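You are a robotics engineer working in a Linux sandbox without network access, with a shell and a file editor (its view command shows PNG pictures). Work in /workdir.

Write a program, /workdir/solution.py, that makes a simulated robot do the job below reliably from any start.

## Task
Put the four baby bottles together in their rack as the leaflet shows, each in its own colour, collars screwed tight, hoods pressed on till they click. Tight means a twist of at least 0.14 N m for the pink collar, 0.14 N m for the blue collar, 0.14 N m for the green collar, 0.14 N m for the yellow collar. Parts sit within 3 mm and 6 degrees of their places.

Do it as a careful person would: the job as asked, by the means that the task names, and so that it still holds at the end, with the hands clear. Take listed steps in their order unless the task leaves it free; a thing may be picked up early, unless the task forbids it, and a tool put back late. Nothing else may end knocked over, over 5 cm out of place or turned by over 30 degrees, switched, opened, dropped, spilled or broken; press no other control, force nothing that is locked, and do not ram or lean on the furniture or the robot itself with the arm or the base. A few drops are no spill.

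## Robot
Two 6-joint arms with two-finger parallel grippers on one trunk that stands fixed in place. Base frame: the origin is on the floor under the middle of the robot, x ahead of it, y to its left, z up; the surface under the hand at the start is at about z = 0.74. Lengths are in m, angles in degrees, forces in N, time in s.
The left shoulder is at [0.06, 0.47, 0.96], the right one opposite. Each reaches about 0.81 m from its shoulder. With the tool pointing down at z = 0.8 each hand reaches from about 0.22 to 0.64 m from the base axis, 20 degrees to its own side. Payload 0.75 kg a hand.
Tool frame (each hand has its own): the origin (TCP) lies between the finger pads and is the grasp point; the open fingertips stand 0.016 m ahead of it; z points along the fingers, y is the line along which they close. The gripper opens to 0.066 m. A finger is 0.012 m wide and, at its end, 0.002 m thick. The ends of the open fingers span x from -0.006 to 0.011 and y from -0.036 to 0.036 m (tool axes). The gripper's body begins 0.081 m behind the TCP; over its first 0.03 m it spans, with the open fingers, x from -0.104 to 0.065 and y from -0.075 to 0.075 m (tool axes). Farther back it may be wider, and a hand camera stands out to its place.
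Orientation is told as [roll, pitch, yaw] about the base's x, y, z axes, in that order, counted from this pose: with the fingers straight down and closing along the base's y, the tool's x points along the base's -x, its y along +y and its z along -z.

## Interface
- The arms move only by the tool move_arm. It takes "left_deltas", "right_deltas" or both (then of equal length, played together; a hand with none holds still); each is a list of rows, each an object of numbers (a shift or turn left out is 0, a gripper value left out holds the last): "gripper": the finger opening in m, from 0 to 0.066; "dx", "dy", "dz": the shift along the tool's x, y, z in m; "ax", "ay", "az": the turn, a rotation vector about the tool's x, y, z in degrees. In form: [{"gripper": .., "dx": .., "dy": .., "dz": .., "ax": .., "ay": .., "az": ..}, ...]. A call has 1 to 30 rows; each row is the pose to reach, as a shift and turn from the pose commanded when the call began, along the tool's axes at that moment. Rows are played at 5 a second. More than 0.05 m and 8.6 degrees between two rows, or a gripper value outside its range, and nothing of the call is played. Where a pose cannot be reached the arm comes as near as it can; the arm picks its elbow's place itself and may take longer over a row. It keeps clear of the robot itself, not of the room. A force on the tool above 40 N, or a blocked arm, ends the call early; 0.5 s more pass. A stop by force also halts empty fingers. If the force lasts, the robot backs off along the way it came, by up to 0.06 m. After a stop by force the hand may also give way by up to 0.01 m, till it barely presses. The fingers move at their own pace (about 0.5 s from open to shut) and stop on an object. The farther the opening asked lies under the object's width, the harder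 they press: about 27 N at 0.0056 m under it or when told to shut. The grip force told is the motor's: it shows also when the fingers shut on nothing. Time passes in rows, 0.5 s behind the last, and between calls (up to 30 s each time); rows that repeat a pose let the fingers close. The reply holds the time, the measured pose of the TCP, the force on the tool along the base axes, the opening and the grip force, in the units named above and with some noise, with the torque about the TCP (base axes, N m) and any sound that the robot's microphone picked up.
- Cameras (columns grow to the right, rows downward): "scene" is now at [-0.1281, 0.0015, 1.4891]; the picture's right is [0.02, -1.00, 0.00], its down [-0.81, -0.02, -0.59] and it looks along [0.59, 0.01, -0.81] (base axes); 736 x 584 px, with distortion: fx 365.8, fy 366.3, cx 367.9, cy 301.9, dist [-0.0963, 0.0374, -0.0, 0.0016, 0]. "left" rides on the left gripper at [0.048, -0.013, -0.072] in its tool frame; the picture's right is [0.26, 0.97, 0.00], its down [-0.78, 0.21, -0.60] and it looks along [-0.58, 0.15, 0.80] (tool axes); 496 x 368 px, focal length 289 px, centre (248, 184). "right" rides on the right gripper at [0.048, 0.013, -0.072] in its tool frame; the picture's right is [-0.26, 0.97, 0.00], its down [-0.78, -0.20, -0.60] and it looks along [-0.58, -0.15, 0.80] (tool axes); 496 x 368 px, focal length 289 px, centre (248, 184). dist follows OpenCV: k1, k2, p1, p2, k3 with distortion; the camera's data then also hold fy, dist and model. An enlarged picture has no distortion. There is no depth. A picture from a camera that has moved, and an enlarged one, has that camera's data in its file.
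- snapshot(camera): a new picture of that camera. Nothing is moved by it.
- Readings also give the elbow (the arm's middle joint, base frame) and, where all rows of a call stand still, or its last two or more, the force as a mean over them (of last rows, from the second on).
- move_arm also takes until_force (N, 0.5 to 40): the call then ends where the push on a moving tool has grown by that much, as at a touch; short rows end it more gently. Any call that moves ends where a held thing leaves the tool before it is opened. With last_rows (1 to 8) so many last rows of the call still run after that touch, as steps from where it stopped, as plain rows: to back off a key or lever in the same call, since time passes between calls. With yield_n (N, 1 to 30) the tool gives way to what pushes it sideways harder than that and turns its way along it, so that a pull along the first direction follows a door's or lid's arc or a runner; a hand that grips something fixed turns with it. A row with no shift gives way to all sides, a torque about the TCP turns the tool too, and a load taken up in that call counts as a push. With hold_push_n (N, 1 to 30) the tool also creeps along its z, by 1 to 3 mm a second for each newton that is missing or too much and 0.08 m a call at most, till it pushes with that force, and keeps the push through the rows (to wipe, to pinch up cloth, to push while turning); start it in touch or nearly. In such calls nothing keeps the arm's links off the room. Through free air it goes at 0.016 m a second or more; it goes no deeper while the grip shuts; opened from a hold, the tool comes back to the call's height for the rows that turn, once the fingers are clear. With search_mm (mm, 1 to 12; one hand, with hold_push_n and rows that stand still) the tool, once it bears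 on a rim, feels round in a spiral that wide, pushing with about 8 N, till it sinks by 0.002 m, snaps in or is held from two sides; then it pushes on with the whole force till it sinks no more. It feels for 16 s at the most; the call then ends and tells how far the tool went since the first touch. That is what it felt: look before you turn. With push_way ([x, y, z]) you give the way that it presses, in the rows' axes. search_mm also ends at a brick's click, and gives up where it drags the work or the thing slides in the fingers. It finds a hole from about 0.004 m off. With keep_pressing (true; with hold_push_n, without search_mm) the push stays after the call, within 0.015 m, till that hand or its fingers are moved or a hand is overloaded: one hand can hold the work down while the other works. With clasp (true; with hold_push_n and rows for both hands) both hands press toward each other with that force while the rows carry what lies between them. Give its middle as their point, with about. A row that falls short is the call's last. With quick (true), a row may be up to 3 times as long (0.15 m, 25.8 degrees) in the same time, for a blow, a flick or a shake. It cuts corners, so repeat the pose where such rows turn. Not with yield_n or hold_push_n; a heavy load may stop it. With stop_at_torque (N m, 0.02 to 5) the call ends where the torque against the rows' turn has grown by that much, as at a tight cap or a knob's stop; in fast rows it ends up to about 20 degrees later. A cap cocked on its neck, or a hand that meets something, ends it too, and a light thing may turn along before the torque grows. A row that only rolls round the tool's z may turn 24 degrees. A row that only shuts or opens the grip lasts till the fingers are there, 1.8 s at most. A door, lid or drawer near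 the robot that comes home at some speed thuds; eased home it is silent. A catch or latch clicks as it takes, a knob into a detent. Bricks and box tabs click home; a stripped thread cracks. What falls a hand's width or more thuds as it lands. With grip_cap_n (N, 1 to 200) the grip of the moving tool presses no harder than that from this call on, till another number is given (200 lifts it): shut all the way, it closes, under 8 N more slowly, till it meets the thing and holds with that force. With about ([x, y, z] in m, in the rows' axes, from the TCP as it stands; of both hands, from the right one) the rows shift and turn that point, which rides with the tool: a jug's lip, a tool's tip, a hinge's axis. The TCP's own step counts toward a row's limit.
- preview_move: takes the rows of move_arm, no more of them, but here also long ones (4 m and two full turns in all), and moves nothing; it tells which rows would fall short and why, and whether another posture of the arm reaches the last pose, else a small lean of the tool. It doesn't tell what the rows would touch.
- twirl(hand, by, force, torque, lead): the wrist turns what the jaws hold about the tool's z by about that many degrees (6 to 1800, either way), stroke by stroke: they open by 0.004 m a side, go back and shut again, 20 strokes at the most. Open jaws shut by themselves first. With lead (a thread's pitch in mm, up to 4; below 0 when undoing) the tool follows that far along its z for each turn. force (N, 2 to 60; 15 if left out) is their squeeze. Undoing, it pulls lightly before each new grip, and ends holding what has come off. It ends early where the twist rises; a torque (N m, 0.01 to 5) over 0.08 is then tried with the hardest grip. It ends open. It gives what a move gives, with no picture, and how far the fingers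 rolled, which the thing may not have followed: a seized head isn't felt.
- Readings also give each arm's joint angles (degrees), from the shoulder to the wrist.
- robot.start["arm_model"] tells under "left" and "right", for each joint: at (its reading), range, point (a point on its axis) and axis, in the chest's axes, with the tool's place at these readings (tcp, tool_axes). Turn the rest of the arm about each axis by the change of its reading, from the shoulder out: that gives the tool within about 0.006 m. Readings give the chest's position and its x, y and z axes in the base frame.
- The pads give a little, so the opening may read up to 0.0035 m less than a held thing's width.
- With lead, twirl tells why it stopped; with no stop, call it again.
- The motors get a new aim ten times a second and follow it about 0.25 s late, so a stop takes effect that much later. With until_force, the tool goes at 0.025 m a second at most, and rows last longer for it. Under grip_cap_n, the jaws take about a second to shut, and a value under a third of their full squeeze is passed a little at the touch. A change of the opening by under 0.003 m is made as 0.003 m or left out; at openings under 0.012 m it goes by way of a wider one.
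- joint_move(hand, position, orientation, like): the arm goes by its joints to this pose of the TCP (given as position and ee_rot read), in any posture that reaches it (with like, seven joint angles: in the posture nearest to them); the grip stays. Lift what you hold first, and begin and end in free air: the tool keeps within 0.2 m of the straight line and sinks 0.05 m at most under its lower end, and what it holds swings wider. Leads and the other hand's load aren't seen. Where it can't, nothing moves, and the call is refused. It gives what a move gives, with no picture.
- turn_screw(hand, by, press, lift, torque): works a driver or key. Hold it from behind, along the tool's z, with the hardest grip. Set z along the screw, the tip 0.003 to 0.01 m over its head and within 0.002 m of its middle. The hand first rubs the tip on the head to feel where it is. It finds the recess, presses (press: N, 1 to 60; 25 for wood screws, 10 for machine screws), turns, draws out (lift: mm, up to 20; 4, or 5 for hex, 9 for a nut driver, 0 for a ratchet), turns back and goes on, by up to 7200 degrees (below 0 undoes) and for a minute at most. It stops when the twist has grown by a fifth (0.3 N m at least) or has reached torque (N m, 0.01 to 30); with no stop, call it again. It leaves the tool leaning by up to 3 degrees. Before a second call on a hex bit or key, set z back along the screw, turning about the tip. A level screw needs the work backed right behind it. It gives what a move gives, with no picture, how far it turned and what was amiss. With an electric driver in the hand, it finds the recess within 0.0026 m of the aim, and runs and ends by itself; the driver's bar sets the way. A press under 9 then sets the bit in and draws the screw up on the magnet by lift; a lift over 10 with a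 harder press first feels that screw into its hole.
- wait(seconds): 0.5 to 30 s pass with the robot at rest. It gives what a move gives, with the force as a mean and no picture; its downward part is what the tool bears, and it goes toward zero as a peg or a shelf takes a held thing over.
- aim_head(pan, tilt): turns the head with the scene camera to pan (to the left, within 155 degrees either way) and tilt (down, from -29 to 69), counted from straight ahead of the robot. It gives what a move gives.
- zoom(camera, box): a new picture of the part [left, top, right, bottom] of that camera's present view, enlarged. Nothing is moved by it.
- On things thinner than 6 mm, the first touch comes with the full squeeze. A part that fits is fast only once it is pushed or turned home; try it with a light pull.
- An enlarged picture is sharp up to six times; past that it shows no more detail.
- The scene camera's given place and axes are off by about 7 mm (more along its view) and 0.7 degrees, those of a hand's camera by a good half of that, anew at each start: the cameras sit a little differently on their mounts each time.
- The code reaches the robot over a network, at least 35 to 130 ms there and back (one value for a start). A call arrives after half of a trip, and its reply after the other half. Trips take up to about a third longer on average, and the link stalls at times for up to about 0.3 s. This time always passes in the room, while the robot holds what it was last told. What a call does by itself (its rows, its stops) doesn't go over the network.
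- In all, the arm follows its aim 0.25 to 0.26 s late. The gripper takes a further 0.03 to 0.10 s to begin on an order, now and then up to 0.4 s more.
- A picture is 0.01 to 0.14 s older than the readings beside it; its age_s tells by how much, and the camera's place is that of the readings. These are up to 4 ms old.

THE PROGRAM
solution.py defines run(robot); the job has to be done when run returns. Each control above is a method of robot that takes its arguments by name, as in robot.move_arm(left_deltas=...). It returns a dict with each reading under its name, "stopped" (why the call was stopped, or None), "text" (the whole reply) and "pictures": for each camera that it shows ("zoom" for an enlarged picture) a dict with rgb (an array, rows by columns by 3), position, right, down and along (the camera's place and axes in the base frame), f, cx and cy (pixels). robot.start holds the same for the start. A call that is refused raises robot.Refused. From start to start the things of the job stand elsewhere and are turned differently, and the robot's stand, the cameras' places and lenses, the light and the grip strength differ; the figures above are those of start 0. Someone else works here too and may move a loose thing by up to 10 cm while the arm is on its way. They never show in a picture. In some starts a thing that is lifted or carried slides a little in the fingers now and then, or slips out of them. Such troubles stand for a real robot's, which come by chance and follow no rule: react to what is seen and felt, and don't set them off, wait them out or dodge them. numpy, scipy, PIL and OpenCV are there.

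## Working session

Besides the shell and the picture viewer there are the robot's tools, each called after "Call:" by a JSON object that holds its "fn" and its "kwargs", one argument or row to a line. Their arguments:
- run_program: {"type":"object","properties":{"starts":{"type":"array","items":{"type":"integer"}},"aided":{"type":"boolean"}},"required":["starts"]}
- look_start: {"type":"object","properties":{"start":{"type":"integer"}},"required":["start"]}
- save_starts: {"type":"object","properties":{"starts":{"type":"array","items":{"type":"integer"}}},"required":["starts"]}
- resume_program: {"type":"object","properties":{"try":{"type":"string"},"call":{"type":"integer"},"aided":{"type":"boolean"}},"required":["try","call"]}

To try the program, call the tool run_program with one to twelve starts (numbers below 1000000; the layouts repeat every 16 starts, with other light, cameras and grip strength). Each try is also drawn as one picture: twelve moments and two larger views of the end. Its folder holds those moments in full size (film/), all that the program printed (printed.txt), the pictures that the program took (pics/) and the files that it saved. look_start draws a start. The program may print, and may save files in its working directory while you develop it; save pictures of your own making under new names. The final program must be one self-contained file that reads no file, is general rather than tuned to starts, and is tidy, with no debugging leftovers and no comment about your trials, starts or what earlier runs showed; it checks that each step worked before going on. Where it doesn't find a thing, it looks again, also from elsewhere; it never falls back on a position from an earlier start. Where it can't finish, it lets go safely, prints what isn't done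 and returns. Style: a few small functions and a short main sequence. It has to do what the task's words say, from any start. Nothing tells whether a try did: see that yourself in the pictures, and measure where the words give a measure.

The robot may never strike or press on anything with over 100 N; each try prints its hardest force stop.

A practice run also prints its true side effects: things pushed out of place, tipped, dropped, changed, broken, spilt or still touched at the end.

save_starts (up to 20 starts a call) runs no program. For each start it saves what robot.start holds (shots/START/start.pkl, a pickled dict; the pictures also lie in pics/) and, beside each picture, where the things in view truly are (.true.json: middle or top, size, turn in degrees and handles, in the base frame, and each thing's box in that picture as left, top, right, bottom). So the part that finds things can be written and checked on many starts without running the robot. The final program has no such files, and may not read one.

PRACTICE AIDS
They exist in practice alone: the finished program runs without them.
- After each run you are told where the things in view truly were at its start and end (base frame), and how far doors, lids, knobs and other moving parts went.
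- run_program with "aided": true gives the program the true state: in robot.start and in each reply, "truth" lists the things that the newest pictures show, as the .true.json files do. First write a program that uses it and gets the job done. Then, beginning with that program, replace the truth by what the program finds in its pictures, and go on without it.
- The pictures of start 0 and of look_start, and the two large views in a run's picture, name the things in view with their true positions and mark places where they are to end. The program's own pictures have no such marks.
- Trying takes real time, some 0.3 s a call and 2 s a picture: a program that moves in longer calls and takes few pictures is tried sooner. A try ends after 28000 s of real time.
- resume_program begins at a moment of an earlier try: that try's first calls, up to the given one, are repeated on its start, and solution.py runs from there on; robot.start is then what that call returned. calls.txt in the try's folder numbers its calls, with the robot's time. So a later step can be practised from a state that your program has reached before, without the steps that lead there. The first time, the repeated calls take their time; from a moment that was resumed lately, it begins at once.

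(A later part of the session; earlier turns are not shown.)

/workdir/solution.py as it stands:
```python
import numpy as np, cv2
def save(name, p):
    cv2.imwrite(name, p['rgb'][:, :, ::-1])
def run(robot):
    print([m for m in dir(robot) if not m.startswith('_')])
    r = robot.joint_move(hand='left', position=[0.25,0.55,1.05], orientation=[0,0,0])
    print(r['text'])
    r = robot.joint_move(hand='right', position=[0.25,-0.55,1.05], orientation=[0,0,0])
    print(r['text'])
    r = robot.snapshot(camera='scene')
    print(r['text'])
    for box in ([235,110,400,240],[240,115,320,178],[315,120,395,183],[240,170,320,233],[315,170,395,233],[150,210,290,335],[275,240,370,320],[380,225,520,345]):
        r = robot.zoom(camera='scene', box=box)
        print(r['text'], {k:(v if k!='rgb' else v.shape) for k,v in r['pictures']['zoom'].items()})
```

View /workdir/v/leaf.png

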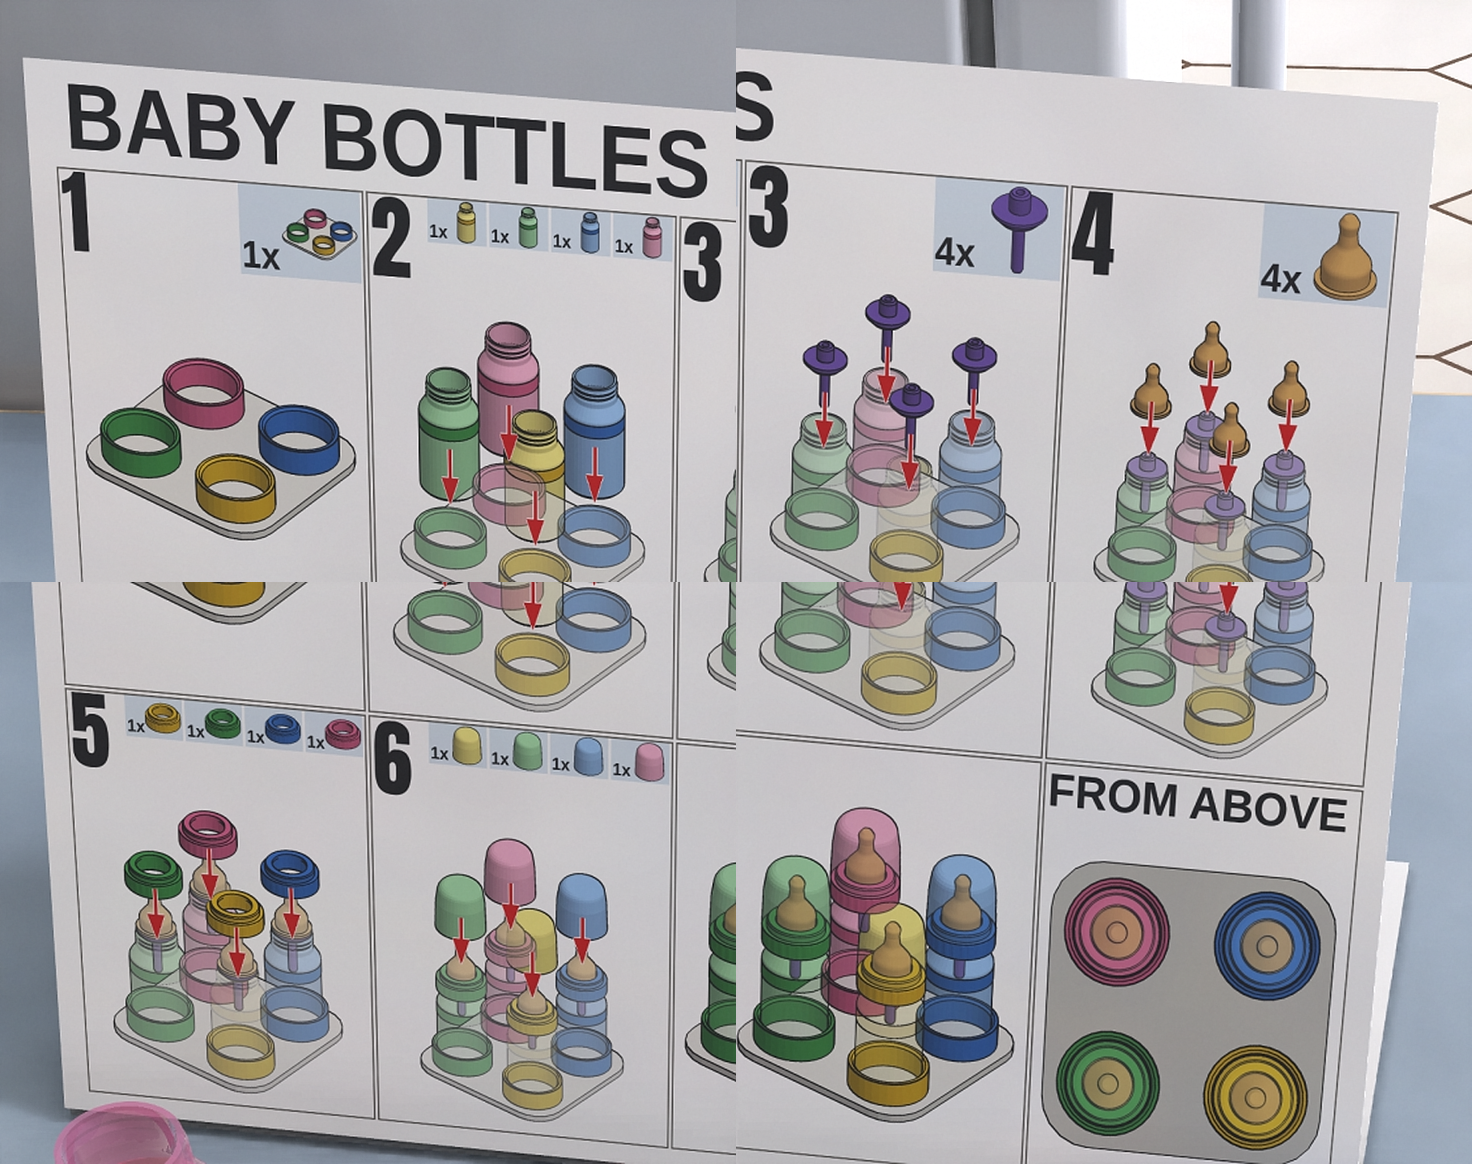

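View /workdir/v/parts.png

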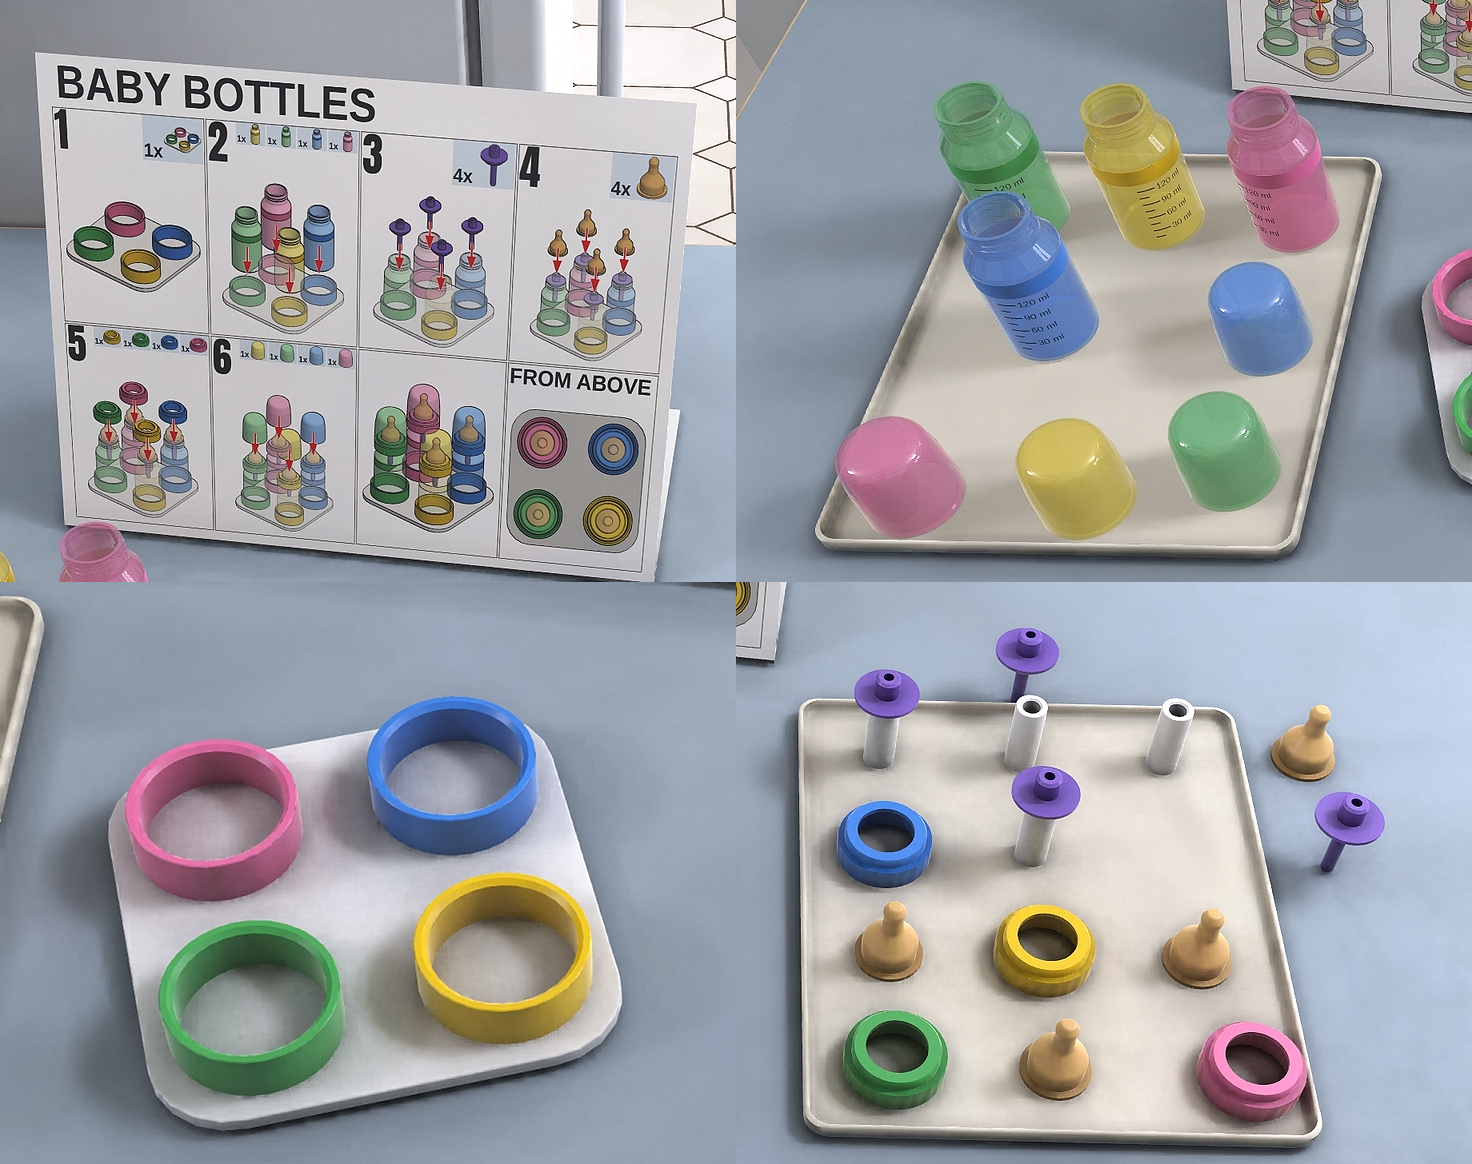

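```bash
cd /workdir; cat > show_truth.py <<'E'
import json,sys,glob,pickle
for s in sys.argv[1:]:
    seen={}
    for f in sorted(glob.glob(f'shots/{s}/pics/*.true.json')):
        d=json.load(open(f))
        for t in d['things']:
            seen[(t['name'],tuple(t.get('centre',[])))]=t
    print('start',s, end=': ')
    for k in sorted(seen):
        t=seen[k]; n=''.join(w[0] for w in t['name'].split())
        c=t['centre']
        print(f"{n}({c[0]*1000:.0f},{c[1]*1000:.0f},{c[2]*1000:.0f})"+(f"T{t['tilt']}y{t['yaw']:.0f}" if t['tilt'] else '')+(f"y{t['yaw']:.0f}" if n=='br' else ''),end=' ')
    print()
E
python3 show_truth.py $(seq 0 15)
```

```text
start 0: bc(495,-84,753) bfb(477,453,793) br(469,140,754)y-74 gfb(565,497,793) pc(350,-267,753) pfb(567,327,793) ph(354,495,769) t(351,-168,765) t(423,-85,765) t(424,-251,765) t(579,-336,761) vt(495,-335,768) vt(495,-167,782) vt(567,-84,782) vt(619,-170,768) yfb(566,412,793) 
start 1: bc(551,-240,753) bfb(646,417,789) br(549,-5,754)y-88 gfb(577,411,789) pc(407,-406,753) pfb(613,166,793) ph(474,415,765) t(407,-323,765) t(479,-240,765) t(492,-473,761) t(633,-478,761) vt(544,-376,772) vt(623,-323,782) vt(684,-299,768) vt(692,-234,752)T70y-142 yfb(621,259,793) 
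start 2: bc(505,-235,753) bfb(449,353,793) br(441,-19,754)y-97 gfb(560,342,793) pc(360,-400,753) pfb(560,172,793) ph(359,332,769) t(348,-319,765) t(430,-415,765) t(433,-235,765) t(504,-401,765) vt(482,-497,768) vt(505,-318,782) vt(577,-235,782) vt(624,-305,768) yfb(560,257,793) 
start 3: bc(501,-240,753) bfb(479,355,793) br(479,6,754)y-84 gfb(565,339,793) pc(413,-395,753) pfb(564,169,793) ph(375,340,769) t(357,-323,765) t(363,-481,761) t(429,-240,765) t(485,-485,761) vt(501,-323,782) vt(506,-402,772) vt(573,-240,782) vt(626,-302,768) yfb(564,254,793) 
start 4: bc(501,-140,753) bfb(464,396,793) br(441,97,754)y-87 gfb(560,442,793) pc(348,-324,753) pfb(560,272,793) ph(370,442,769) t(357,-223,765) t(429,-140,765) t(440,-382,761) t(501,-306,765) vt(501,-223,782) vt(544,-352,755)T79y173 vt(573,-140,782) vt(591,-254,772) yfb(560,357,793) 
start 5: bc(605,-183,753) bfb(549,349,793) br(563,28,754)y-91 gfb(686,394,793) pc(452,-340,753) pfb(660,222,793) ph(473,406,769) t(448,-242,765) t(524,-344,765) t(533,-179,765) t(653,-432,761) vt(620,-300,756)T70y-91 vt(668,-352,782) vt(709,-224,757)T72y132 vt(710,-283,756)T70y-91 yfb(660,307,793) 
start 6: bc(497,-190,753) bfb(465,392,793) br(496,51,754)y-94 gfb(590,465,789) pc(348,-352,753) pfb(560,222,793) ph(370,392,769) t(351,-269,765) t(420,-354,765) t(425,-188,765) t(520,-452,761) vt(495,-273,782) vt(512,-339,772) vt(567,-275,782) vt(626,-295,768) yfb(363,319,793) 
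start 7: bc(501,-240,753) bfb(454,332,793) br(457,19,754)y-92 gfb(560,342,793) pc(369,-415,753) pfb(560,172,793) ph(370,342,769) t(357,-323,765) t(429,-240,765) t(445,-422,765) t(464,-489,761) vt(501,-323,782) vt(573,-240,782) vt(581,-445,772) vt(635,-284,768) yfb(643,356,789) 
start 8: bc(503,-135,753) bfb(465,442,793) br(497,114,754)y-98 gfb(560,442,793) pc(371,-387,749) pfb(560,272,793) ph(370,442,769) t(342,-243,765) t(431,-137,765) t(435,-303,765) t(565,-388,761) vt(466,-375,768) vt(505,-218,782) vt(574,-249,756)T70y131 vt(588,-160,756)T70y-61 yfb(560,357,793) 
start 9: bc(501,-290,753) bfb(452,308,793) br(443,-42,754)y-101 gfb(584,307,793) pc(357,-456,753) pfb(560,122,793) ph(349,303,769) t(357,-373,765) t(429,-290,765) t(449,-535,761) t(585,-524,761) vt(497,-432,772) vt(501,-373,782) vt(538,-385,756)T70y169 vt(573,-290,782) yfb(445,212,793) 
start 10: bc(551,-290,753) bfb(515,292,793) br(482,-39,754)y79 gfb(610,292,793) pc(407,-456,753) pfb(610,122,793) ph(412,307,769) t(407,-373,765) t(412,-576,761) t(479,-290,765) t(551,-456,765) vt(551,-373,782) vt(623,-373,782) vt(623,-290,782) vt(634,-520,768) yfb(580,203,793) 
start 11: bc(604,-139,753) bfb(565,407,793) br(583,99,754)y-72 gfb(660,442,793) pc(458,-303,753) pfb(660,272,793) ph(458,458,769) t(459,-220,765) t(532,-138,765) t(539,-328,765) t(546,-406,761) vt(613,-260,756)T70y-7 vt(651,-370,768) vt(675,-223,782) vt(676,-140,782) yfb(660,357,793) 
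start 12: bc(601,-190,753) bfb(525,347,793) br(606,48,754)y-74 gfb(638,390,793) pc(466,-436,749) pfb(634,220,793) ph(448,395,769) t(457,-273,765) t(529,-190,765) t(541,-342,765) t(610,-333,765) vt(584,-428,752)T70y-166 vt(601,-273,782) vt(673,-308,756)T70y175 vt(673,-190,782) yfb(636,305,793) 
start 13: bc(451,-140,753) bfb(344,433,793) br(399,92,754)y-108 gfb(479,449,793) pc(307,-306,753) pfb(510,272,793) ph(363,517,765) t(287,-202,765) t(379,-306,765) t(379,-140,765) t(416,-398,761) vt(451,-223,782) vt(489,-370,768) vt(523,-223,782) vt(523,-140,782) yfb(510,357,793) 
start 14: bc(539,-184,753) bfb(522,363,793) br(537,48,754)y86 gfb(449,464,789) pc(394,-349,753) pfb(610,222,793) ph(420,392,769) t(395,-266,765) t(431,-435,761) t(467,-184,765) t(499,-366,765) vt(539,-267,782) vt(610,-351,782) vt(611,-268,782) vt(611,-185,782) yfb(691,433,789) 
start 15: bc(566,-187,753) bfb(509,464,789) br(506,32,754)y-101 gfb(613,396,793) pc(420,-352,753) pfb(620,226,793) ph(423,388,769) t(421,-269,765) t(492,-352,765) t(494,-186,765) t(622,-433,761) vt(538,-406,768) vt(565,-270,782) vt(637,-271,782) vt(638,-188,782) yfb(536,317,793) 
```

View /workdir/runs/002_start0/film.png

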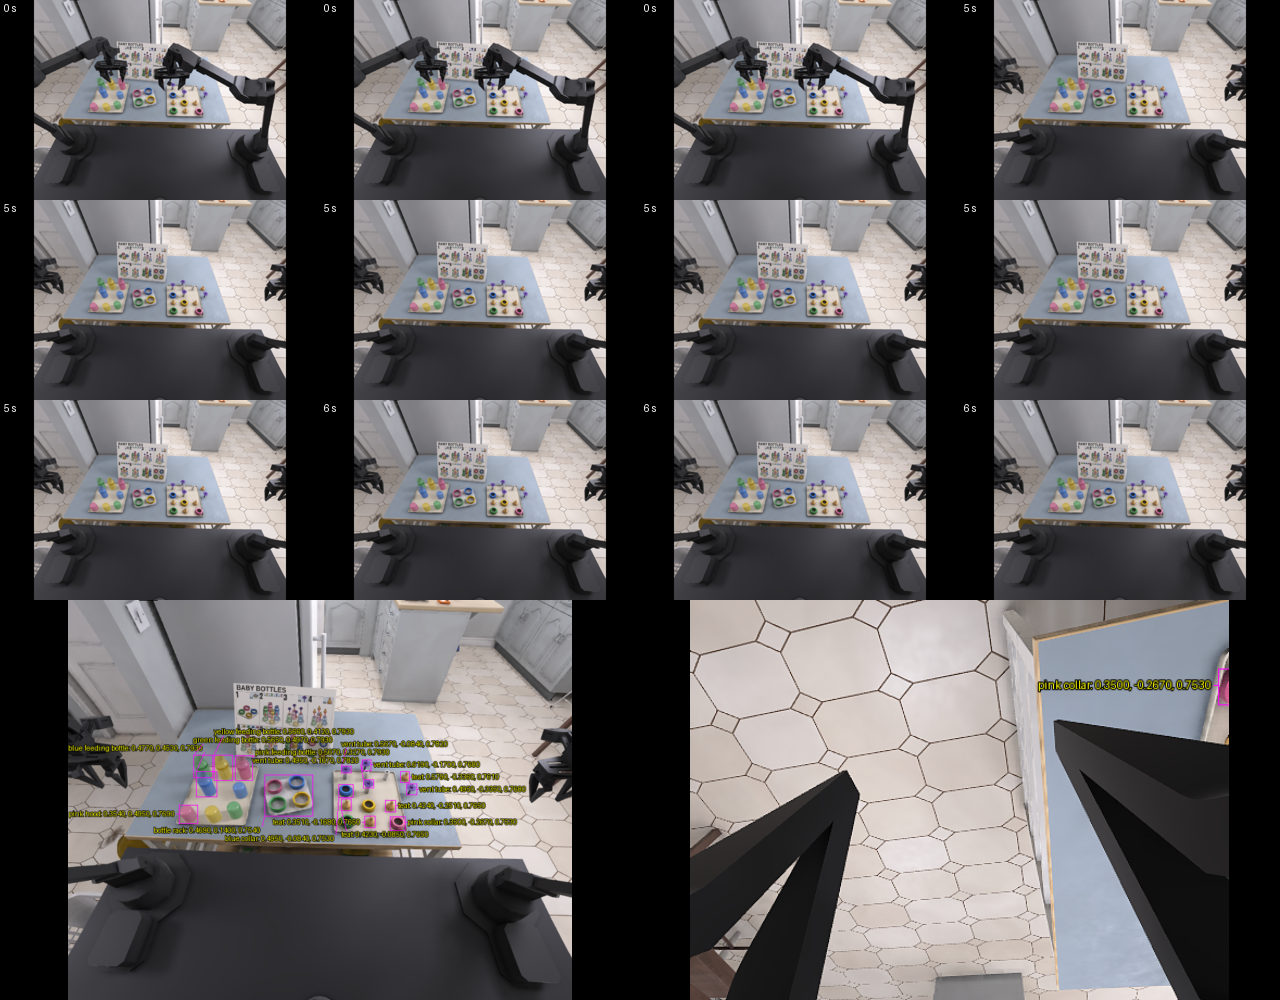

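```bash
cd /workdir
cat > base.py <<'E'
import numpy as np, cv2, time, pickle, os
from scipy.spatial.transform import Rotation as Rot
R0 = np.diag([-1., 1., -1.])
def rot_of(rpy): return Rot.from_euler('xyz', rpy, degrees=True).as_matrix() @ R0
def rpy_of(R): return Rot.from_matrix(R @ R0).as_euler('xyz', degrees=True)
def rv(v): return Rot.from_rotvec(v, degrees=True).as_matrix()
def rvof(R): return Rot.from_matrix(R).as_rotvec(degrees=True)
SH = {'left': np.array([.06, .47, .96]), 'right': np.array([.06, -.47, .96])}
def ori(hand, p, tilt, yaw=0., flip=False):
    d = np.asarray(p) - SH[hand]
    az = np.degrees(np.arctan2(d[1], d[0])) + yaw
    return rv([0, 0, az]) @ rv([0, -tilt, 0]) @ rv([0, 0, 180 if flip else 0]) @ R0
class Bot:
    def __init__(s, robot): s.r = robot; s.last = robot.start; s.log = []
    def pose(s, h): return np.array(s.last[h + '_position']), rot_of(s.last[h + '_ee_rot'])
    def rows(s, h, p, R, step=.04, astep=8, hold=0, grip=None):
        p0, Ra = s.pose(h)
        d = Ra.T @ (np.asarray(p) - p0); a = rvof(Ra.T @ R)
        n = int(max(1, np.ceil(np.linalg.norm(d) / step), np.ceil(np.linalg.norm(a) / astep)))
        rows = [dict(zip(('dx', 'dy', 'dz', 'ax', 'ay', 'az'), map(float, np.r_[d, a] * min(i, n) / n))) for i in range(1, n + 1 + hold)]
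        if grip is not None:
            for r in rows: r['gripper'] = grip
        return rows
    def move(s, h, p, R, step=.04, astep=8, hold=0, grip=None, **kw):
        s.last = s.r.move_arm(**{h + '_deltas': s.rows(h, p, R, step, astep, hold, grip)}, **kw); return s.last
    def jm(s, h, p, R, **kw):
        s.last = s.r.joint_move(hand=h, position=[float(x) for x in p], orientation=[float(x) for x in rpy_of(R)], **kw); return s.last
    def grip(s, h, w, **kw):
        s.last = s.r.move_arm(**{h + '_deltas': [{'gripper': w}]}, **kw); return s.last
    def err(s, h, p, R):
        q, Q = s.pose(h); return np.round((q - p) * 1000, 1), np.round(rvof(Q @ R.T), 1)
    def st(s, h):
        l = s.last; return f"t={l['time_s']} p={l[h+'_position']} r={l[h+'_ee_rot']} F={l[h+'_force']} T={l[h+'_torque']} g={l[h+'_grip_width']},{l[h+'_grip_force']} stop={l['stopped']}"
E
cat > exp.py <<'E'
def run(robot):
    print(os.getcwd(), os.listdir('.'), os.path.exists('/workdir/base.py'))
    b = Bot(robot)
    t=time.time(); b.jm('right', [.25,-.55,1.05], R0); print('jm', time.time()-t)
    h='left'
    p=np.array([.42,.2,.95]); R=ori(h,p,0)
    t=time.time(); r=b.move(h,p,R); print('move', time.time()-t, r['text'], type(r['pictures']), list(r['pictures']))
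    t=time.time(); x=r['pictures']['left']['rgb']; print('pic', time.time()-t)
    for tgt in ([.42,.2,.95],[.42,.2,.9],[.45,.14,.88],[.452,.14,.88],[.452,.142,.88],[.5,.1,.88],[.5,.1,.878]):
        p=np.array(tgt); R=ori(h,p,0)
        for i in range(4):
            t=time.time(); b.move(h,p,R); print(tgt,*b.err(h,p,R), b.last['left_force'], b.last['left_joint angles'], b.last['time_s'], round(time.time()-t,1))
        b.last=robot.wait(seconds=1); print('  wait',*b.err(h,p,R))
    t=time.time(); r=robot.snapshot(camera='left'); print('snap', time.time()-t, r.keys())
    t=time.time(); r=robot.zoom(camera='left',box=[124,92,372,276]); print('zoom', time.time()-t, r['pictures']['zoom']['rgb'].shape)
    r=robot.preview_move(left_deltas=[{'dx':-.2}]); print(r)
E
cat base.py exp.py > solution.py
```

```text
(no output)
```

Call:
{"fn": "run_program", "kwargs": {
  "starts": [0],
  "aided": true
}}

```text
start 0: the program crashed; ended at 4 s after 2 calls; force stops 0; side effects: none; picture: runs/003_start0/film.png
truly, at the start (base frame, m): bottle rack middle [0.469, 0.14, 0.754], turned -74.0 degrees; pink feeding bottle middle [0.567, 0.327, 0.793], turned -119.0 degrees; vent tube middle [0.495, -0.335, 0.768], turned 104.0 degrees; teat middle [0.351, -0.168, 0.765], turned -90.0 degrees; blue feeding bottle middle [0.477, 0.453, 0.793], turned -73.0 degrees; vent tube middle [0.567, -0.084, 0.782], turned -90.0 degrees; teat middle [0.423, -0.085, 0.765], turned -90.0 degrees; green feeding bottle middle [0.565, 0.497, 0.793], turned -69.0 degrees; vent tube middle [0.619, -0.17, 0.768], turned -5.0 degrees; teat middle [0.424, -0.251, 0.765], turned -90.0 degrees; yellow feeding bottle middle [0.566, 0.412, 0.793], turned -44.0 degrees;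 vent tube middle [0.495, -0.167, 0.782], turned -90.0 degrees; teat middle [0.579, -0.336, 0.761], turned -127.0 degrees; pink collar middle [0.35, -0.267, 0.753], turned -36.0 degrees; pink hood middle [0.354, 0.495, 0.769], turned -179.0 degrees; blue collar middle [0.495, -0.084, 0.753], turned -90.0 degrees
truly, at the end (base frame, m): bottle rack middle [0.469, 0.14, 0.754], turned -74.0 degrees; pink feeding bottle middle [0.567, 0.327, 0.793], turned -119.0 degrees; vent tube middle [0.495, -0.335, 0.768], turned 104.0 degrees; teat middle [0.351, -0.168, 0.765], turned -90.0 degrees; blue feeding bottle middle [0.477, 0.453, 0.793], turned -73.0 degrees; vent tube middle [0.567, -0.084, 0.782], turned -90.0 degrees; teat middle [0.423, -0.085, 0.765], turned -90.0 degrees; green feeding bottle middle [0.565, 0.497, 0.793], turned -69.0 degrees; vent tube middle [0.619, -0.17, 0.768], turned -5.0 degrees; teat middle [0.424, -0.251, 0.765], turned -90.0 degrees; yellow feeding bottle middle [0.566, 0.412, 0.793], turned -44.0 degrees; vent tube middle [0.495, -0.167, 0.782], turned -90.0 degrees; teat middle [0.579, -0.336, 0.761], turned -127.0 degrees; pink collar middle [0.35, -0.267, 0.753], turned -36.0 degrees; pink hood middle [0.354, 0.495, 0.769], turned -179.0 degrees; blue collar middle [0.495, -0.084, 0.753], turned -90.0 degrees
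/workdir/runs/003_start0 ['.link', 'solution.py', 'printed.txt', 'pics'] True
jm 2.186589241027832
move 1.4726006984710693 time_s: 4.0
left_position: [0.4164, 0.2004, 0.9528]
left_ee_rot: [-0.1, 0.0, -36.5]
left_force: [-5.2, 3.4, -1.0]
left_torque: [0.11, 0.1, 0.02]
left_grip_width: 0.066
left_grip_force: 0.1
left_joint angles: [37.1, 19.3, 0.0, 84.4, 0.1, 76.3, 0.5]
left_elbow: [0.1837, 0.3759, 1.2231]
right_position: [0.2512, -0.5503, 1.046]
right_ee_rot: [0.3, 1.1, -0.1]
right_force: [3.5, -0.8, 2.4]
right_torque: [0.02, 0.2, -0.01]
right_grip_width: 0.066
right_grip_force: 0.1
right_joint angles: [-22.7, -28.1, 0.0, 119.4, -0.1, 89.8, -22.6]
right_elbow: [-0.0221, -0.436, 1.2531]
left joints allow a turn about the tool's z of: [170.0, -170.0]
chest position: [0.0002, 0.0, 0.96]
chest axes: [[1.0, 0.0, 0.0], [0.0, 1.0, 0.0], [0.0, 0.0, 1.0]]
head pan, tilt: [1.1, 53.9] <class 'dict'> []
Traceback (most recent call last):
  File "solution.py", line 41, in run
    t=time.time(); x=r['pictures']['left']['rgb']; print('pic', time.time()-t)
                     ~~~~~~~~~~~~~^^^^^^^^
KeyError: 'left'
```

```bash
cd /workdir; d=$(ls -d runs/* | tail -1); cut -c1-400 $d/printed.txt; ls $d/pics | head -30
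```

```text
/workdir/runs/003_start0 ['.link', 'solution.py', 'printed.txt', 'pics'] True
jm 2.186589241027832
move 1.4726006984710693 time_s: 4.0
left_position: [0.4164, 0.2004, 0.9528]
left_ee_rot: [-0.1, 0.0, -36.5]
left_force: [-5.2, 3.4, -1.0]
left_torque: [0.11, 0.1, 0.02]
left_grip_width: 0.066
left_grip_force: 0.1
left_joint angles: [37.1, 19.3, 0.0, 84.4, 0.1, 76.3, 0.5]
left_elbow: [0.1837, 0.3759, 1.2231]
right_position: [0.2512, -0.5503, 1.046]
right_ee_rot: [0.3, 1.1, -0.1]
right_force: [3.5, -0.8, 2.4]
right_torque: [0.02, 0.2, -0.01]
right_grip_width: 0.066
right_grip_force: 0.1
right_joint angles: [-22.7, -28.1, 0.0, 119.4, -0.1, 89.8, -22.6]
right_elbow: [-0.0221, -0.436, 1.2531]
left joints allow a turn about the tool's z of: [170.0, -170.0]
chest position: [0.0002, 0.0, 0.96]
chest axes: [[1.0, 0.0, 0.0], [0.0, 1.0, 0.0], [0.0, 0.0, 1.0]]
head pan, tilt: [1.1, 53.9] <class 'dict'> []
Traceback (most recent call last):
  File "solution.py", line 41, in run
    t=time.time(); x=r['pictures']['left']['rgb']; print('pic', time.time()-t)
                     ~~~~~~~~~~~~~^^^^^^^^
KeyError: 'left'
000_left.json
000_left.png
000_right.json
000_right.png
000_scene.json
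000_scene.png
```

```bash
cd /workdir; cat > exp.py <<'E'
def run(robot):
    b = Bot(robot); D=[]
    def shot(h, zoom=None):
        t=time.time()
        r = robot.snapshot(camera=h) if zoom is None else robot.zoom(camera=h, box=zoom)
        p=list(r['pictures'].values())[0]
        D.append(dict(cam=h,pic=p,state={k:v for k,v in b.last.items() if k not in('pictures','text','truth')},reply={k:v for k,v in r.items() if k not in('pictures',)}))
        return time.time()-t
    b.jm('right', [.25,-.55,1.05], R0)
    h='left'
    for tgt in ([.42,.2,.95],[.42,.2,.9],[.45,.14,.88],[.452,.14,.88],[.452,.142,.88],[.5,.1,.88],[.5,.1,.878]):
        p=np.array(tgt); R=ori(h,p,0)
        for i in range(4):
            t=time.time(); b.move(h,p,R); print(tgt,*b.err(h,p,R), b.last['left_force'], b.last['left_joint angles'], b.last['time_s'], round(time.time()-t,1))
        b.last=robot.wait(seconds=1); print('  wait',*b.err(h,p,R))
        print('snap', shot(h))
    print('zoom', shot(h,[124,92,372,276]), D[-1]['pic']['rgb'].shape, D[-1]['reply'].keys())
    r=robot.preview_move(left_deltas=[{'dx':-.2}]); print(r)
    for w in (.05,.03,.015,0,.066):
        b.grip(h,w); print(b.st(h)); shot(h)
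    c=np.array([.469,.14,.86])
    for h in ('left','right'):
        if h=='right':
            b.jm('left',[.25,.55,1.05],R0); c=np.array([.42,-.2,.86]); b.move(h,c+[0,0,.1],ori(h,c,0))
        for tilt,yaw,dx,dy,dz in [(0,0,0,0,0),(0,45,0,0,0),(0,90,0,0,0),(0,135,0,0,0),(0,45,0,0,.05),(0,-45,0,0,0),(0,-90,0,0,0),(0,-135,0,0,0),(0,0,0,0,.1),(20,0,0,0,0),(35,0,0,0,0),(20,30,0,0,0),(20,-30,0,0,0),(-20,0,-.03,0,0),(0,0,-.08,.05,.05),(0,0,-.08,-.08,.05),(10,0,-.1,0,.15)]:
            p=c+[dx,dy,dz]; R=ori(h,p,tilt,yaw)
            b.move(h,p,R); e=b.err(h,p,R); b.move(h,p,R); print(h,tilt,yaw,*e,*b.err(h,p,R),b.last[h+'_joint angles']); shot(h)
    pickle.dump(D,open('data.pkl','wb'))
E
cat base.py exp.py > solution.py
```

```text
(no output)
```

Call:
{"fn": "run_program", "kwargs": {
  "starts": [0],
  "aided": true
}}

```text
start 0: the program ran to its end; ended at 148 s after 159 calls; force stops 0; side effects: none; picture: runs/004_start0/film.png
truly, at the start (base frame, m): bottle rack middle [0.469, 0.14, 0.754], turned -74.0 degrees; pink feeding bottle middle [0.567, 0.327, 0.793], turned -119.0 degrees; vent tube middle [0.495, -0.335, 0.768], turned 104.0 degrees; teat middle [0.351, -0.168, 0.765], turned -90.0 degrees; blue feeding bottle middle [0.477, 0.453, 0.793], turned -73.0 degrees; vent tube middle [0.567, -0.084, 0.782], turned -90.0 degrees; teat middle [0.423, -0.085, 0.765], turned -90.0 degrees; green feeding bottle middle [0.565, 0.497, 0.793], turned -69.0 degrees; vent tube middle [0.619, -0.17, 0.768], turned -5.0 degrees; teat middle [0.424, -0.251, 0.765], turned -90.0 degrees; yellow feeding bottle middle [0.566, 0.412, 0.793], turned -44.0 degrees; vent tube middle [0.495, -0.167, 0.782], turned -90.0 degrees; teat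 middle [0.579, -0.336, 0.761], turned -127.0 degrees; pink collar middle [0.35, -0.267, 0.753], turned -36.0 degrees; pink hood middle [0.354, 0.495, 0.769], turned -179.0 degrees; blue collar middle [0.495, -0.084, 0.753], turned -90.0 degrees
truly, at the end (base frame, m): bottle rack middle [0.469, 0.14, 0.754], turned -74.0 degrees; pink feeding bottle middle [0.567, 0.327, 0.793], turned -119.0 degrees; vent tube middle [0.495, -0.335, 0.768], turned 104.0 degrees; teat middle [0.351, -0.168, 0.765], turned -90.0 degrees; blue feeding bottle middle [0.477, 0.453, 0.793], turned -73.0 degrees; vent tube middle [0.567, -0.084, 0.782], turned -90.0 degrees; teat middle [0.423, -0.085, 0.765], turned -90.0 degrees; green feeding bottle middle [0.565, 0.497, 0.793], turned -69.0 degrees; vent tube middle [0.619, -0.17, 0.768], turned -5.0 degrees; teat middle [0.424, -0.251, 0.765], turned -90.0 degrees; yellow feeding bottle middle [0.566, 0.412, 0.793], turned -44.0 degrees; vent tube middle [0.495, -0.167, 0.782], turned -90.0 degrees; teat middle [0.579, -0.336, 0.761], turned -127.0 degrees; pink collar middle [0.35, -0.267, 0.753], turned -36.0 degrees; pink hood middle [0.354, 0.495, 0.769], turned -179.0 degrees; blue collar middle [0.495, -0.084, 0.753], turned -90.0 degrees
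[3.9 1.1 0.3] [-0.5 -0.1 -0.2] [ 1.2 -0.7  0.8] [-0.1 -0.1  0.3] [41.0, 52.9, 0.0, 45.7, 0.1, 101.4, 0.2]
left 0 0 [ -1.9  -2.5 -11.9] [ 1.5  1.3 -0.3] [-0.5  2.   0.3] [ 0.  -0.3  0.2] [40.3, 18.7, 0.0, 93.8, -0.2, 67.3, 0.1]
left 0 0 [ 0.3  3.7 14.6] [-1.1 -1.2  0.3] [ 0.8 -1.2  0.4] [ 0.  0. -0.] [51.3, 37.9, 0.0, 61.7, 0.0, 80.4, 0.0]
left 10 0 [  0.3  -5.  -12.9] [ 1.   1.2 -0.2] [-0.6 -0.4  0.6] [-0.1  0.1 -0.2] [46.9, 11.7, 0.0, 84.9, 0.2, 73.4, -0.2]
right 0 0 [3.2 5.2 5.6] [ 0.2 -0.4  0.4] [-0.9  0.2 -5. ] [-0.1 -0.1  0.4] [37.0, 26.7, 0.0, 92.6, -0.1, 60.8, -0.3]
right 0 45 [-3.  -2.5 -5.6] [-0.5  0.7 -0.4] [-1.8 -1.5 -3.5] [-0.2  0.7  0.3] [36.8, 26.7, 0.0, 92.3, 0.2, 61.8, -45.6]
right 0 90 [ 0.8 -0.8 -1.6] [-0.2  0.3 -0.5] [ 1.3  0.2 -1.7] [-0.1 -0.1  0. ] [36.8, 26.6, 0.0, 91.9, -0.2, 61.5, -90.1]
right 0 135 [-0.2  0.6 -2.6] [-0.1  0.2 -0.2] [0.4 0.4 0. ] [-0.  -0.2  0.1] [36.9, 26.3, 0.0, 92.2, -0.1, 61.4, -135.1]
right 0 45 [-3.5 -2.2 -3.4] [-0.2  0.3  0.8] [0.  0.4 2.9] [ 0.2 -0.1  0. ] [36.9, 22.1, 0.0, 88.0, 0.0, 69.8, -45.1]
right 0 -45 [ 5.4  4.3 19.7] [ 1.2 -1.9  0.2] [0.4 0.3 1.1] [-0.  -0.2 -0.6] [36.9, 26.2, 0.0, 92.1, -0.1, 61.6, 45.7]
right 0 -90 [ 0.5 -0.7 -1.4] [0.1 0.1 0.1] [ 0.5 -0.7 -1.4] [ 0.1  0.1 -0.2] [36.7, 26.4, 0.0, 92.3, 0.1, 61.4, 89.8]
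right 0 -135 [-0.5 -1.6 -2. ] [-0.1  0.2  0.1] [-1.6 -1.  -2.1] [-0.2  0.4 -0.2] [36.9, 26.4, 0.0, 92.4, 0.1, 61.6, 135.1]
right 0 0 [ -1.6   0.1 -16.3] [-1.2  1.5 -0.6] [-0.9  0.5  0.6] [-0.1  0.   0.5] [37.0, 19.5, 0.0, 82.5, -0.1, 78.1, -0.4]
right 20 0 [2.8 3.9 8. ] [ 0.4 -0.3  0.2] [0.1 0.6 1.7] [ 0.5 -0.6 -0.1] [36.9, 16.3, 0.0, 111.2, 0.0, 31.7, 0.1]
right 35 0 [-0.1 -0.8 -4.5] [-0.5  0.8 -0.1] [ 0.6 -0.9  0.2] [ 0.1 -0.4 -0.1] [36.8, 13.1, 0.0, 122.9, -0.6, 8.6, 0.5]
right 20 30 [-1.2  0.6 12.4] [ 1.  -1.2 -0.3] [-0.6  0.2  0.4] [ 0.  -0.   0.4] [31.9, 18.3, 0.0, 108.1, 18.5, 38.6, -48.5]
right 20 -30 [ 1.7 -2.5 -0.6] [ 0.1  0.  -0. ] [ 1.3 -0.3  0.3] [-0.1 -0.  -0.1] [41.8, 18.4, 0.0, 107.8, -18.3, 38.6, 47.8]
right -20 0 [0.5 1.6 0.3] [-0.1 -0.3 -0.3] [-0.6  1.3 -0.2] [-0.2  0.4  0.4] [39.5, 35.4, 0.0, 78.7, 0.1, 86.3, -0.2]
right 0 0 [  1.2  -2.4 -14.1] [-1.4  1.4 -0.4] [-0.9 -0.5  0. ] [ 0.2 -0.1  0.1] [48.9, 17.7, 0.0, 95.5, 0.0, 66.7, -0.1]
right 0 0 [0.8 4.4 2.3] [0.7 0.  0.5] [-0.1 -0.5  0.2] [ 0.2 -0.2  0.1] [34.1, 3.0, 0.0, 116.2, 0.1, 60.5, -0.2]
right 10 0 [-1.  -3.9 -5.5] [-0.8  0.3 -0.7] [0.4 0.1 1.1] [-0.1 -0.   0.2] [46.1, -2.6, 0.0, 103.1, -0.1, 69.7, -0.2]
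```

```bash
cd /workdir; d=$(ls -d runs/* | tail -1); cut -c1-300 $d/printed.txt | head -60; ls $d/pics | head -12
```

```text
[0.42, 0.2, 0.95] [-4.   0.2  2.9] [-0.   0.1  0.1] [-5.2, 3.4, -1.0] [37.1, 19.3, 0.0, 84.4, 0.1, 76.4, 0.3] 4.1 1.5
[0.42, 0.2, 0.95] [ 0.4 -0.6 -1.1] [-0.1  0.1  0.1] [-6.6, 4.0, -1.2] [36.9, 20.2, 0.0, 83.7, 0.1, 76.2, -0.1] 4.9 0.7
[0.42, 0.2, 0.95] [ 0.8 -0.1 -1.3] [-0.1  0.1  0.1] [-4.9, 3.8, -0.8] [36.8, 20.3, 0.0, 83.7, 0.1, 76.1, -0.1] 5.7 0.7
[0.42, 0.2, 0.95] [ 0.8 -0.1 -1.3] [-0.1  0.1  0.1] [-5.2, 3.7, -1.6] [36.8, 20.3, 0.0, 83.7, 0.1, 76.1, -0.1] 6.5 1.1
  wait [ 0.8 -0.1 -1.3] [-0.1  0.1  0.1]
snap 0.5827925205230713
[0.42, 0.2, 0.9] [ 3.9 -1.4  7.8] [-0.5 -0.6 -0.2] [1.1, -0.4, 2.6] [36.7, 22.7, 0.0, 88.1, 0.0, 68.5, -0.4] 9.3 1.0
[0.42, 0.2, 0.9] [ 0.   1.1 -1.6] [ 0.1 -0.1 -0.1] [1.3, -0.8, 3.1] [36.8, 23.0, 0.0, 89.4, -0.1, 67.6, -0.3] 10.2 0.9
[0.42, 0.2, 0.9] [-0.9  0.7 -2.3] [ 0.1 -0.1 -0.2] [-2.2, 0.7, 1.2] [36.9, 23.0, 0.0, 89.6, -0.1, 67.5, -0.2] 11.0 0.8
[0.42, 0.2, 0.9] [-2.6  0.7 -1.9] [0.2 0.5 0.3] [-5.6, 3.6, -0.8] [36.9, 23.0, 0.0, 89.5, 0.1, 68.1, 0.2] 11.8 1.2
  wait [-2.5  0.7 -1.9] [0.2 0.5 0.3]
snap 0.5543925762176514
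[0.45, 0.14, 0.88] [0.7 2.4 0.4] [0.3 0.1 0.4] [-7.1, 5.0, -0.7] [40.1, 35.9, 0.0, 71.1, -0.2, 73.4, 0.3] 14.6 1.0
[0.45, 0.14, 0.88] [ 0.4 -0.8  0.3] [0.3 0.  0. ] [-4.6, 4.1, 0.5] [40.4, 36.3, 0.0, 70.6, -0.2, 73.4, 0.2] 15.4 0.8
[0.45, 0.14, 0.88] [ 0.4 -2.3  0.1] [-0.1 -0.  -0.4] [-0.1, 0.4, 1.6] [40.4, 36.2, 0.0, 70.6, 0.1, 73.1, -0.3] 16.2 0.8
[0.45, 0.14, 0.88] [-0.4 -2.  -2.3] [-0.3  0.1 -0.4] [4.6, -2.0, 2.4] [40.3, 36.2, 0.0, 71.0, 0.3, 72.7, -0.4] 17.0 1.2
  wait [-0.4 -1.9 -2.7] [-0.4  0.2 -0.3]
snap 0.5035686492919922
[0.452, 0.14, 0.88] [-1.9  0.7 -2.6] [ 0.   0.4 -0.2] [-3.6, 3.9, -0.6] [40.1, 36.2, 0.0, 71.1, 0.2, 73.0, -0.2] 19.6 0.8
[0.452, 0.14, 0.88] [-1.2  1.3 -2. ] [ 0.2  0.2 -0. ] [-5.8, 4.3, -1.8] [40.1, 36.2, 0.0, 71.0, -0.1, 73.1, 0.0] 20.4 0.8
[0.452, 0.14, 0.88] [1.  0.7 1.3] [ 0.2 -0.2  0.2] [-3.8, 4.0, -0.5] [40.1, 36.2, 0.0, 70.4, -0.4, 73.5, 0.3] 21.2 0.8
[0.452, 0.14, 0.88] [ 0.6 -0.1  1.4] [ 0.1 -0.1  0.2] [-0.9, 1.5, 0.0] [40.1, 36.2, 0.0, 70.4, -0.1, 73.4, 0.2] 22.0 0.8
  wait [ 0.6 -0.2  1.4] [ 0.  -0.1  0.2]
snap 0.59855055809021
[0.452, 0.142, 0.88] [ 1.5 -2.5  0.8] [-0.1 -0.3  0. ] [4.1, -2.9, 1.2] [40.1, 36.2, 0.0, 70.5, -0.1, 73.0, 0.1] 24.6 0.8
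[0.452, 0.142, 0.88] [-0.1  0.5 -3.9] [0.1 0.  0. ] [2.9, -2.8, 0.7] [39.9, 36.2, 0.0, 71.4, -0.1, 72.5, 0.0] 25.4 0.8
[0.452, 0.142, 0.88] [-1.6  1.8 -3.8] [0.5 0.5 0. ] [-1.3, 0.8, -1.9] [39.9, 36.2, 0.0, 71.4, -0.1, 73.0, 0.0] 26.2 0.8
[0.452, 0.142, 0.88] [-1.4  1.  -2.5] [0.2 0.6 0. ] [-0.3, 0.7, -1.9] [39.8, 36.2, 0.0, 71.1, 0.3, 73.3, -0.2] 27.0 0.8
  wait [-1.4  1.  -2.5] [0.2 0.6 0. ]
snap 1.088935136795044
[0.5, 0.1, 0.88] [ 2.6 -0.5 14.3] [-1.3 -1.  -0. ] [-9.5, 8.3, -1.5] [39.8, 51.5, 0.0, 39.7, 0.3, 87.3, -0.3] 29.9 0.9
[0.5, 0.1, 0.88] [ 2.6 -0.2  3. ] [-0.2 -0.4  0.1] [-5.9, 4.9, -0.6] [39.9, 53.1, 0.0, 38.8, -0.1, 87.7, -0.2] 30.8 0.7
[0.5, 0.1, 0.88] [-0.6  0.1 -2.4] [ 0.5  0.4 -0. ] [-10.4, 8.8, -1.4] [40.1, 53.6, 0.0, 38.8, -0.1, 88.2, 0.0] 31.7 0.9
[0.5, 0.1, 0.88] [-0.5 -0.1 -9.6] [ 0.4  0.3 -0. ] [6.9, -7.1, 0.9] [40.1, 53.6, 0.0, 40.2, -0.1, 86.7, 0.0] 32.5 0.8
  wait [ -0.5   0.2 -10.3] [ 0.4  0.3 -0. ]
snap 1.0337855815887451
[0.5, 0.1, 0.878] [-2.3  1.6 -6.8] [ 0.8  0.9 -0. ] [-0.5, -1.2, -1.4] [40.1, 53.6, 0.0, 40.0, -0.1, 87.6, 0.0] 35.1 0.9
[0.5, 0.1, 0.878] [-0.6 -0.9 -5.1] [-0.   0.1 -0. ] [11.5, -11.1, 1.0] [40.1, 53.4, 0.0, 40.2, 0.1, 86.6, 0.0] 36.0 0.9
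[0.5, 0.1, 0.878] [-1.5  0.2 -4.2] [ 0.3  0.5 -0. ] [-1.3, -0.2, -3.6] [40.1, 53.4, 0.0, 40.1, 0.1, 87.2, 0.0] 36.8 0.9
[0.5, 0.1, 0.878] [-0.8 -0.6  0.7] [ 0.2  0.2 -0. ] [4.6, -4.4, -2.1] [40.1, 53.2, 0.0, 39.3, 0.0, 87.8, 0.0] 37.7 1.0
  wait [-0.4 -0.8  3. ] [ 0.  0. -0.]
snap 0.9912776947021484
zoom 0.5091452598571777 (368, 496, 3) dict_keys(['stopped', 'text', '2.00 times; it has an f, cx and cy of its own', 'truth'])
{'stopped': None, 'text': 'left hand would fall short: row 1 (row 1: the arm is stretched; short by 0.182 m and 0.0 degrees; no clear posture reaches the last pose from here)', 'left hand would fall short': 'row 1 (row 1: the arm is stretched; short by 0.182 m and 0.0 degrees; no clear posture reach
t=40.7 p=[0.5001, 0.0997, 0.881] r=[-0.1, 0.0, -40.0] F=[2.3, -2.6, -1.7] T=[0.08, 0.01, 0.0] g=0.05,0.1 stop=None
t=41.8 p=[0.5012, 0.0993, 0.8826] r=[0.0, -0.7, -40.0] F=[3.1, -1.7, -2.5] T=[-0.12, -0.09, 0.0] g=0.03,0.1 stop=None
t=43.0 p=[0.5005, 0.0999, 0.8838] r=[-0.1, -0.5, -40.0] F=[-4.1, 2.0, -2.9] T=[-0.06, -0.14, 0.02] g=0.015,0.1 stop=None
t=44.1 p=[0.5007, 0.1002, 0.8838] r=[0.0, -0.5, -40.0] F=[3.1, -3.3, -1.4] T=[0.03, 0.08, -0.01] g=0.0,21.5 stop=None
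t=45.4 p=[0.5013, 0.1005, 0.8839] r=[0.2, -0.5, -40.0] F=[4.8, -4.2, 0.1] T=[0.0, 0.06, -0.04] g=0.0658,0.1 stop=None
left 0 0 [ 0.6 -4.1  2.1] [-0.4 -0.2 -0.1] [-1.5  0.  -0.7] [-0.2  0.3 -0. ] [38.9, 40.2, 0.0, 67.6, 0.3, 72.3, -0.1]
left 0 45 [ 0.7  2.1 -0.8] [ 0.  -0.1 -0.4] [0.3 2.6 1.8] [0.4 0.  0.6] [38.7, 40.1, 0.0, 67.2, -0.2, 73.0, 45.4]
left 0 90 [ 0.  -0.5  2.4] [-0.1 -0.  -0. ] [ 1.1 -1.1  2.4] [-0.4 -0.3  0.1] [38.9, 40.1, 0.0, 67.1, 0.2, 72.3, 89.9]
left 0 135 [ 1.2 -2.   2.3] [-0.4 -0.5 -0.4] [ 0.6 -0.5  0.9] [-0.2 -0.4 -0. ] [39.0, 40.1, 0.0, 67.4, -0.1, 72.1, 135.0]
left 0 45 [ -3.9   2.5 -14. ] [1.1 1.6 0.5] [-0.6  0.5 -0.2] [ 0.4  0.3 -0. ] [38.9, 37.8, 0.0, 62.0, -0.1, 80.7, 45.0]
left 0 -45 [ 6.7 -4.8 27.7] [-1.9 -2.5  0. ] [ 1.3 -0.2  1.3] [-0.2 -0.3 -0.1] [38.9, 40.2, 0.0, 67.2, -0.1, 72.3, -45.2]
left 0 -90 [-0.5  1.4 -2.7] [0.2 0.1 0.4] [-1.3  0.9 -3.2] [ 0.1  0.3 -0.1] [38.9, 40.4, 0.0, 67.7, 0.1, 72.2, -90.2]
left 0 -135 [-1.8  1.3 -2.8] [ 0.2  0.5 -0. ] [-0.1  0.1  0.1] [ 0.2  0.1 -0.3] [38.9, 40.4, 0.0, 67.0, -0.1, 72.7, -135.2]
left 0 0 [ -0.7  -0.4 -19.4] [ 1.3  1.4 -0.4] [-0.7 -0.9 -0.9] [ 0.  0. -0.] [39.0, 36.4, 0.0, 55.1, 0.0, 88.6, 0.0]
left 20 0 [ 1.9 -3.1  7.3] [-0.3 -0.1  0.1] [ 0.4 -1.   2.4] [-0.6 -0.4  0.1] [38.9, 28.2, 0.0, 91.1, 0.2, 40.0, -0.1]
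left 35 0 [ 0.4  0.5 -2.1] [ 0.4  0.3 -0.1] [0.3 0.7 0.4] [-0.1 -0.3 -0.1] [38.9, 23.8, 0.0, 104.8, -0.4, 16.2, 0.1]
000_left.json
000_left.png
000_right.json
000_right.png
000_scene.json
000_scene.png
008_left.json
008_left.png
015_left.json
015_left.png
022_left.json
022_left.png
```

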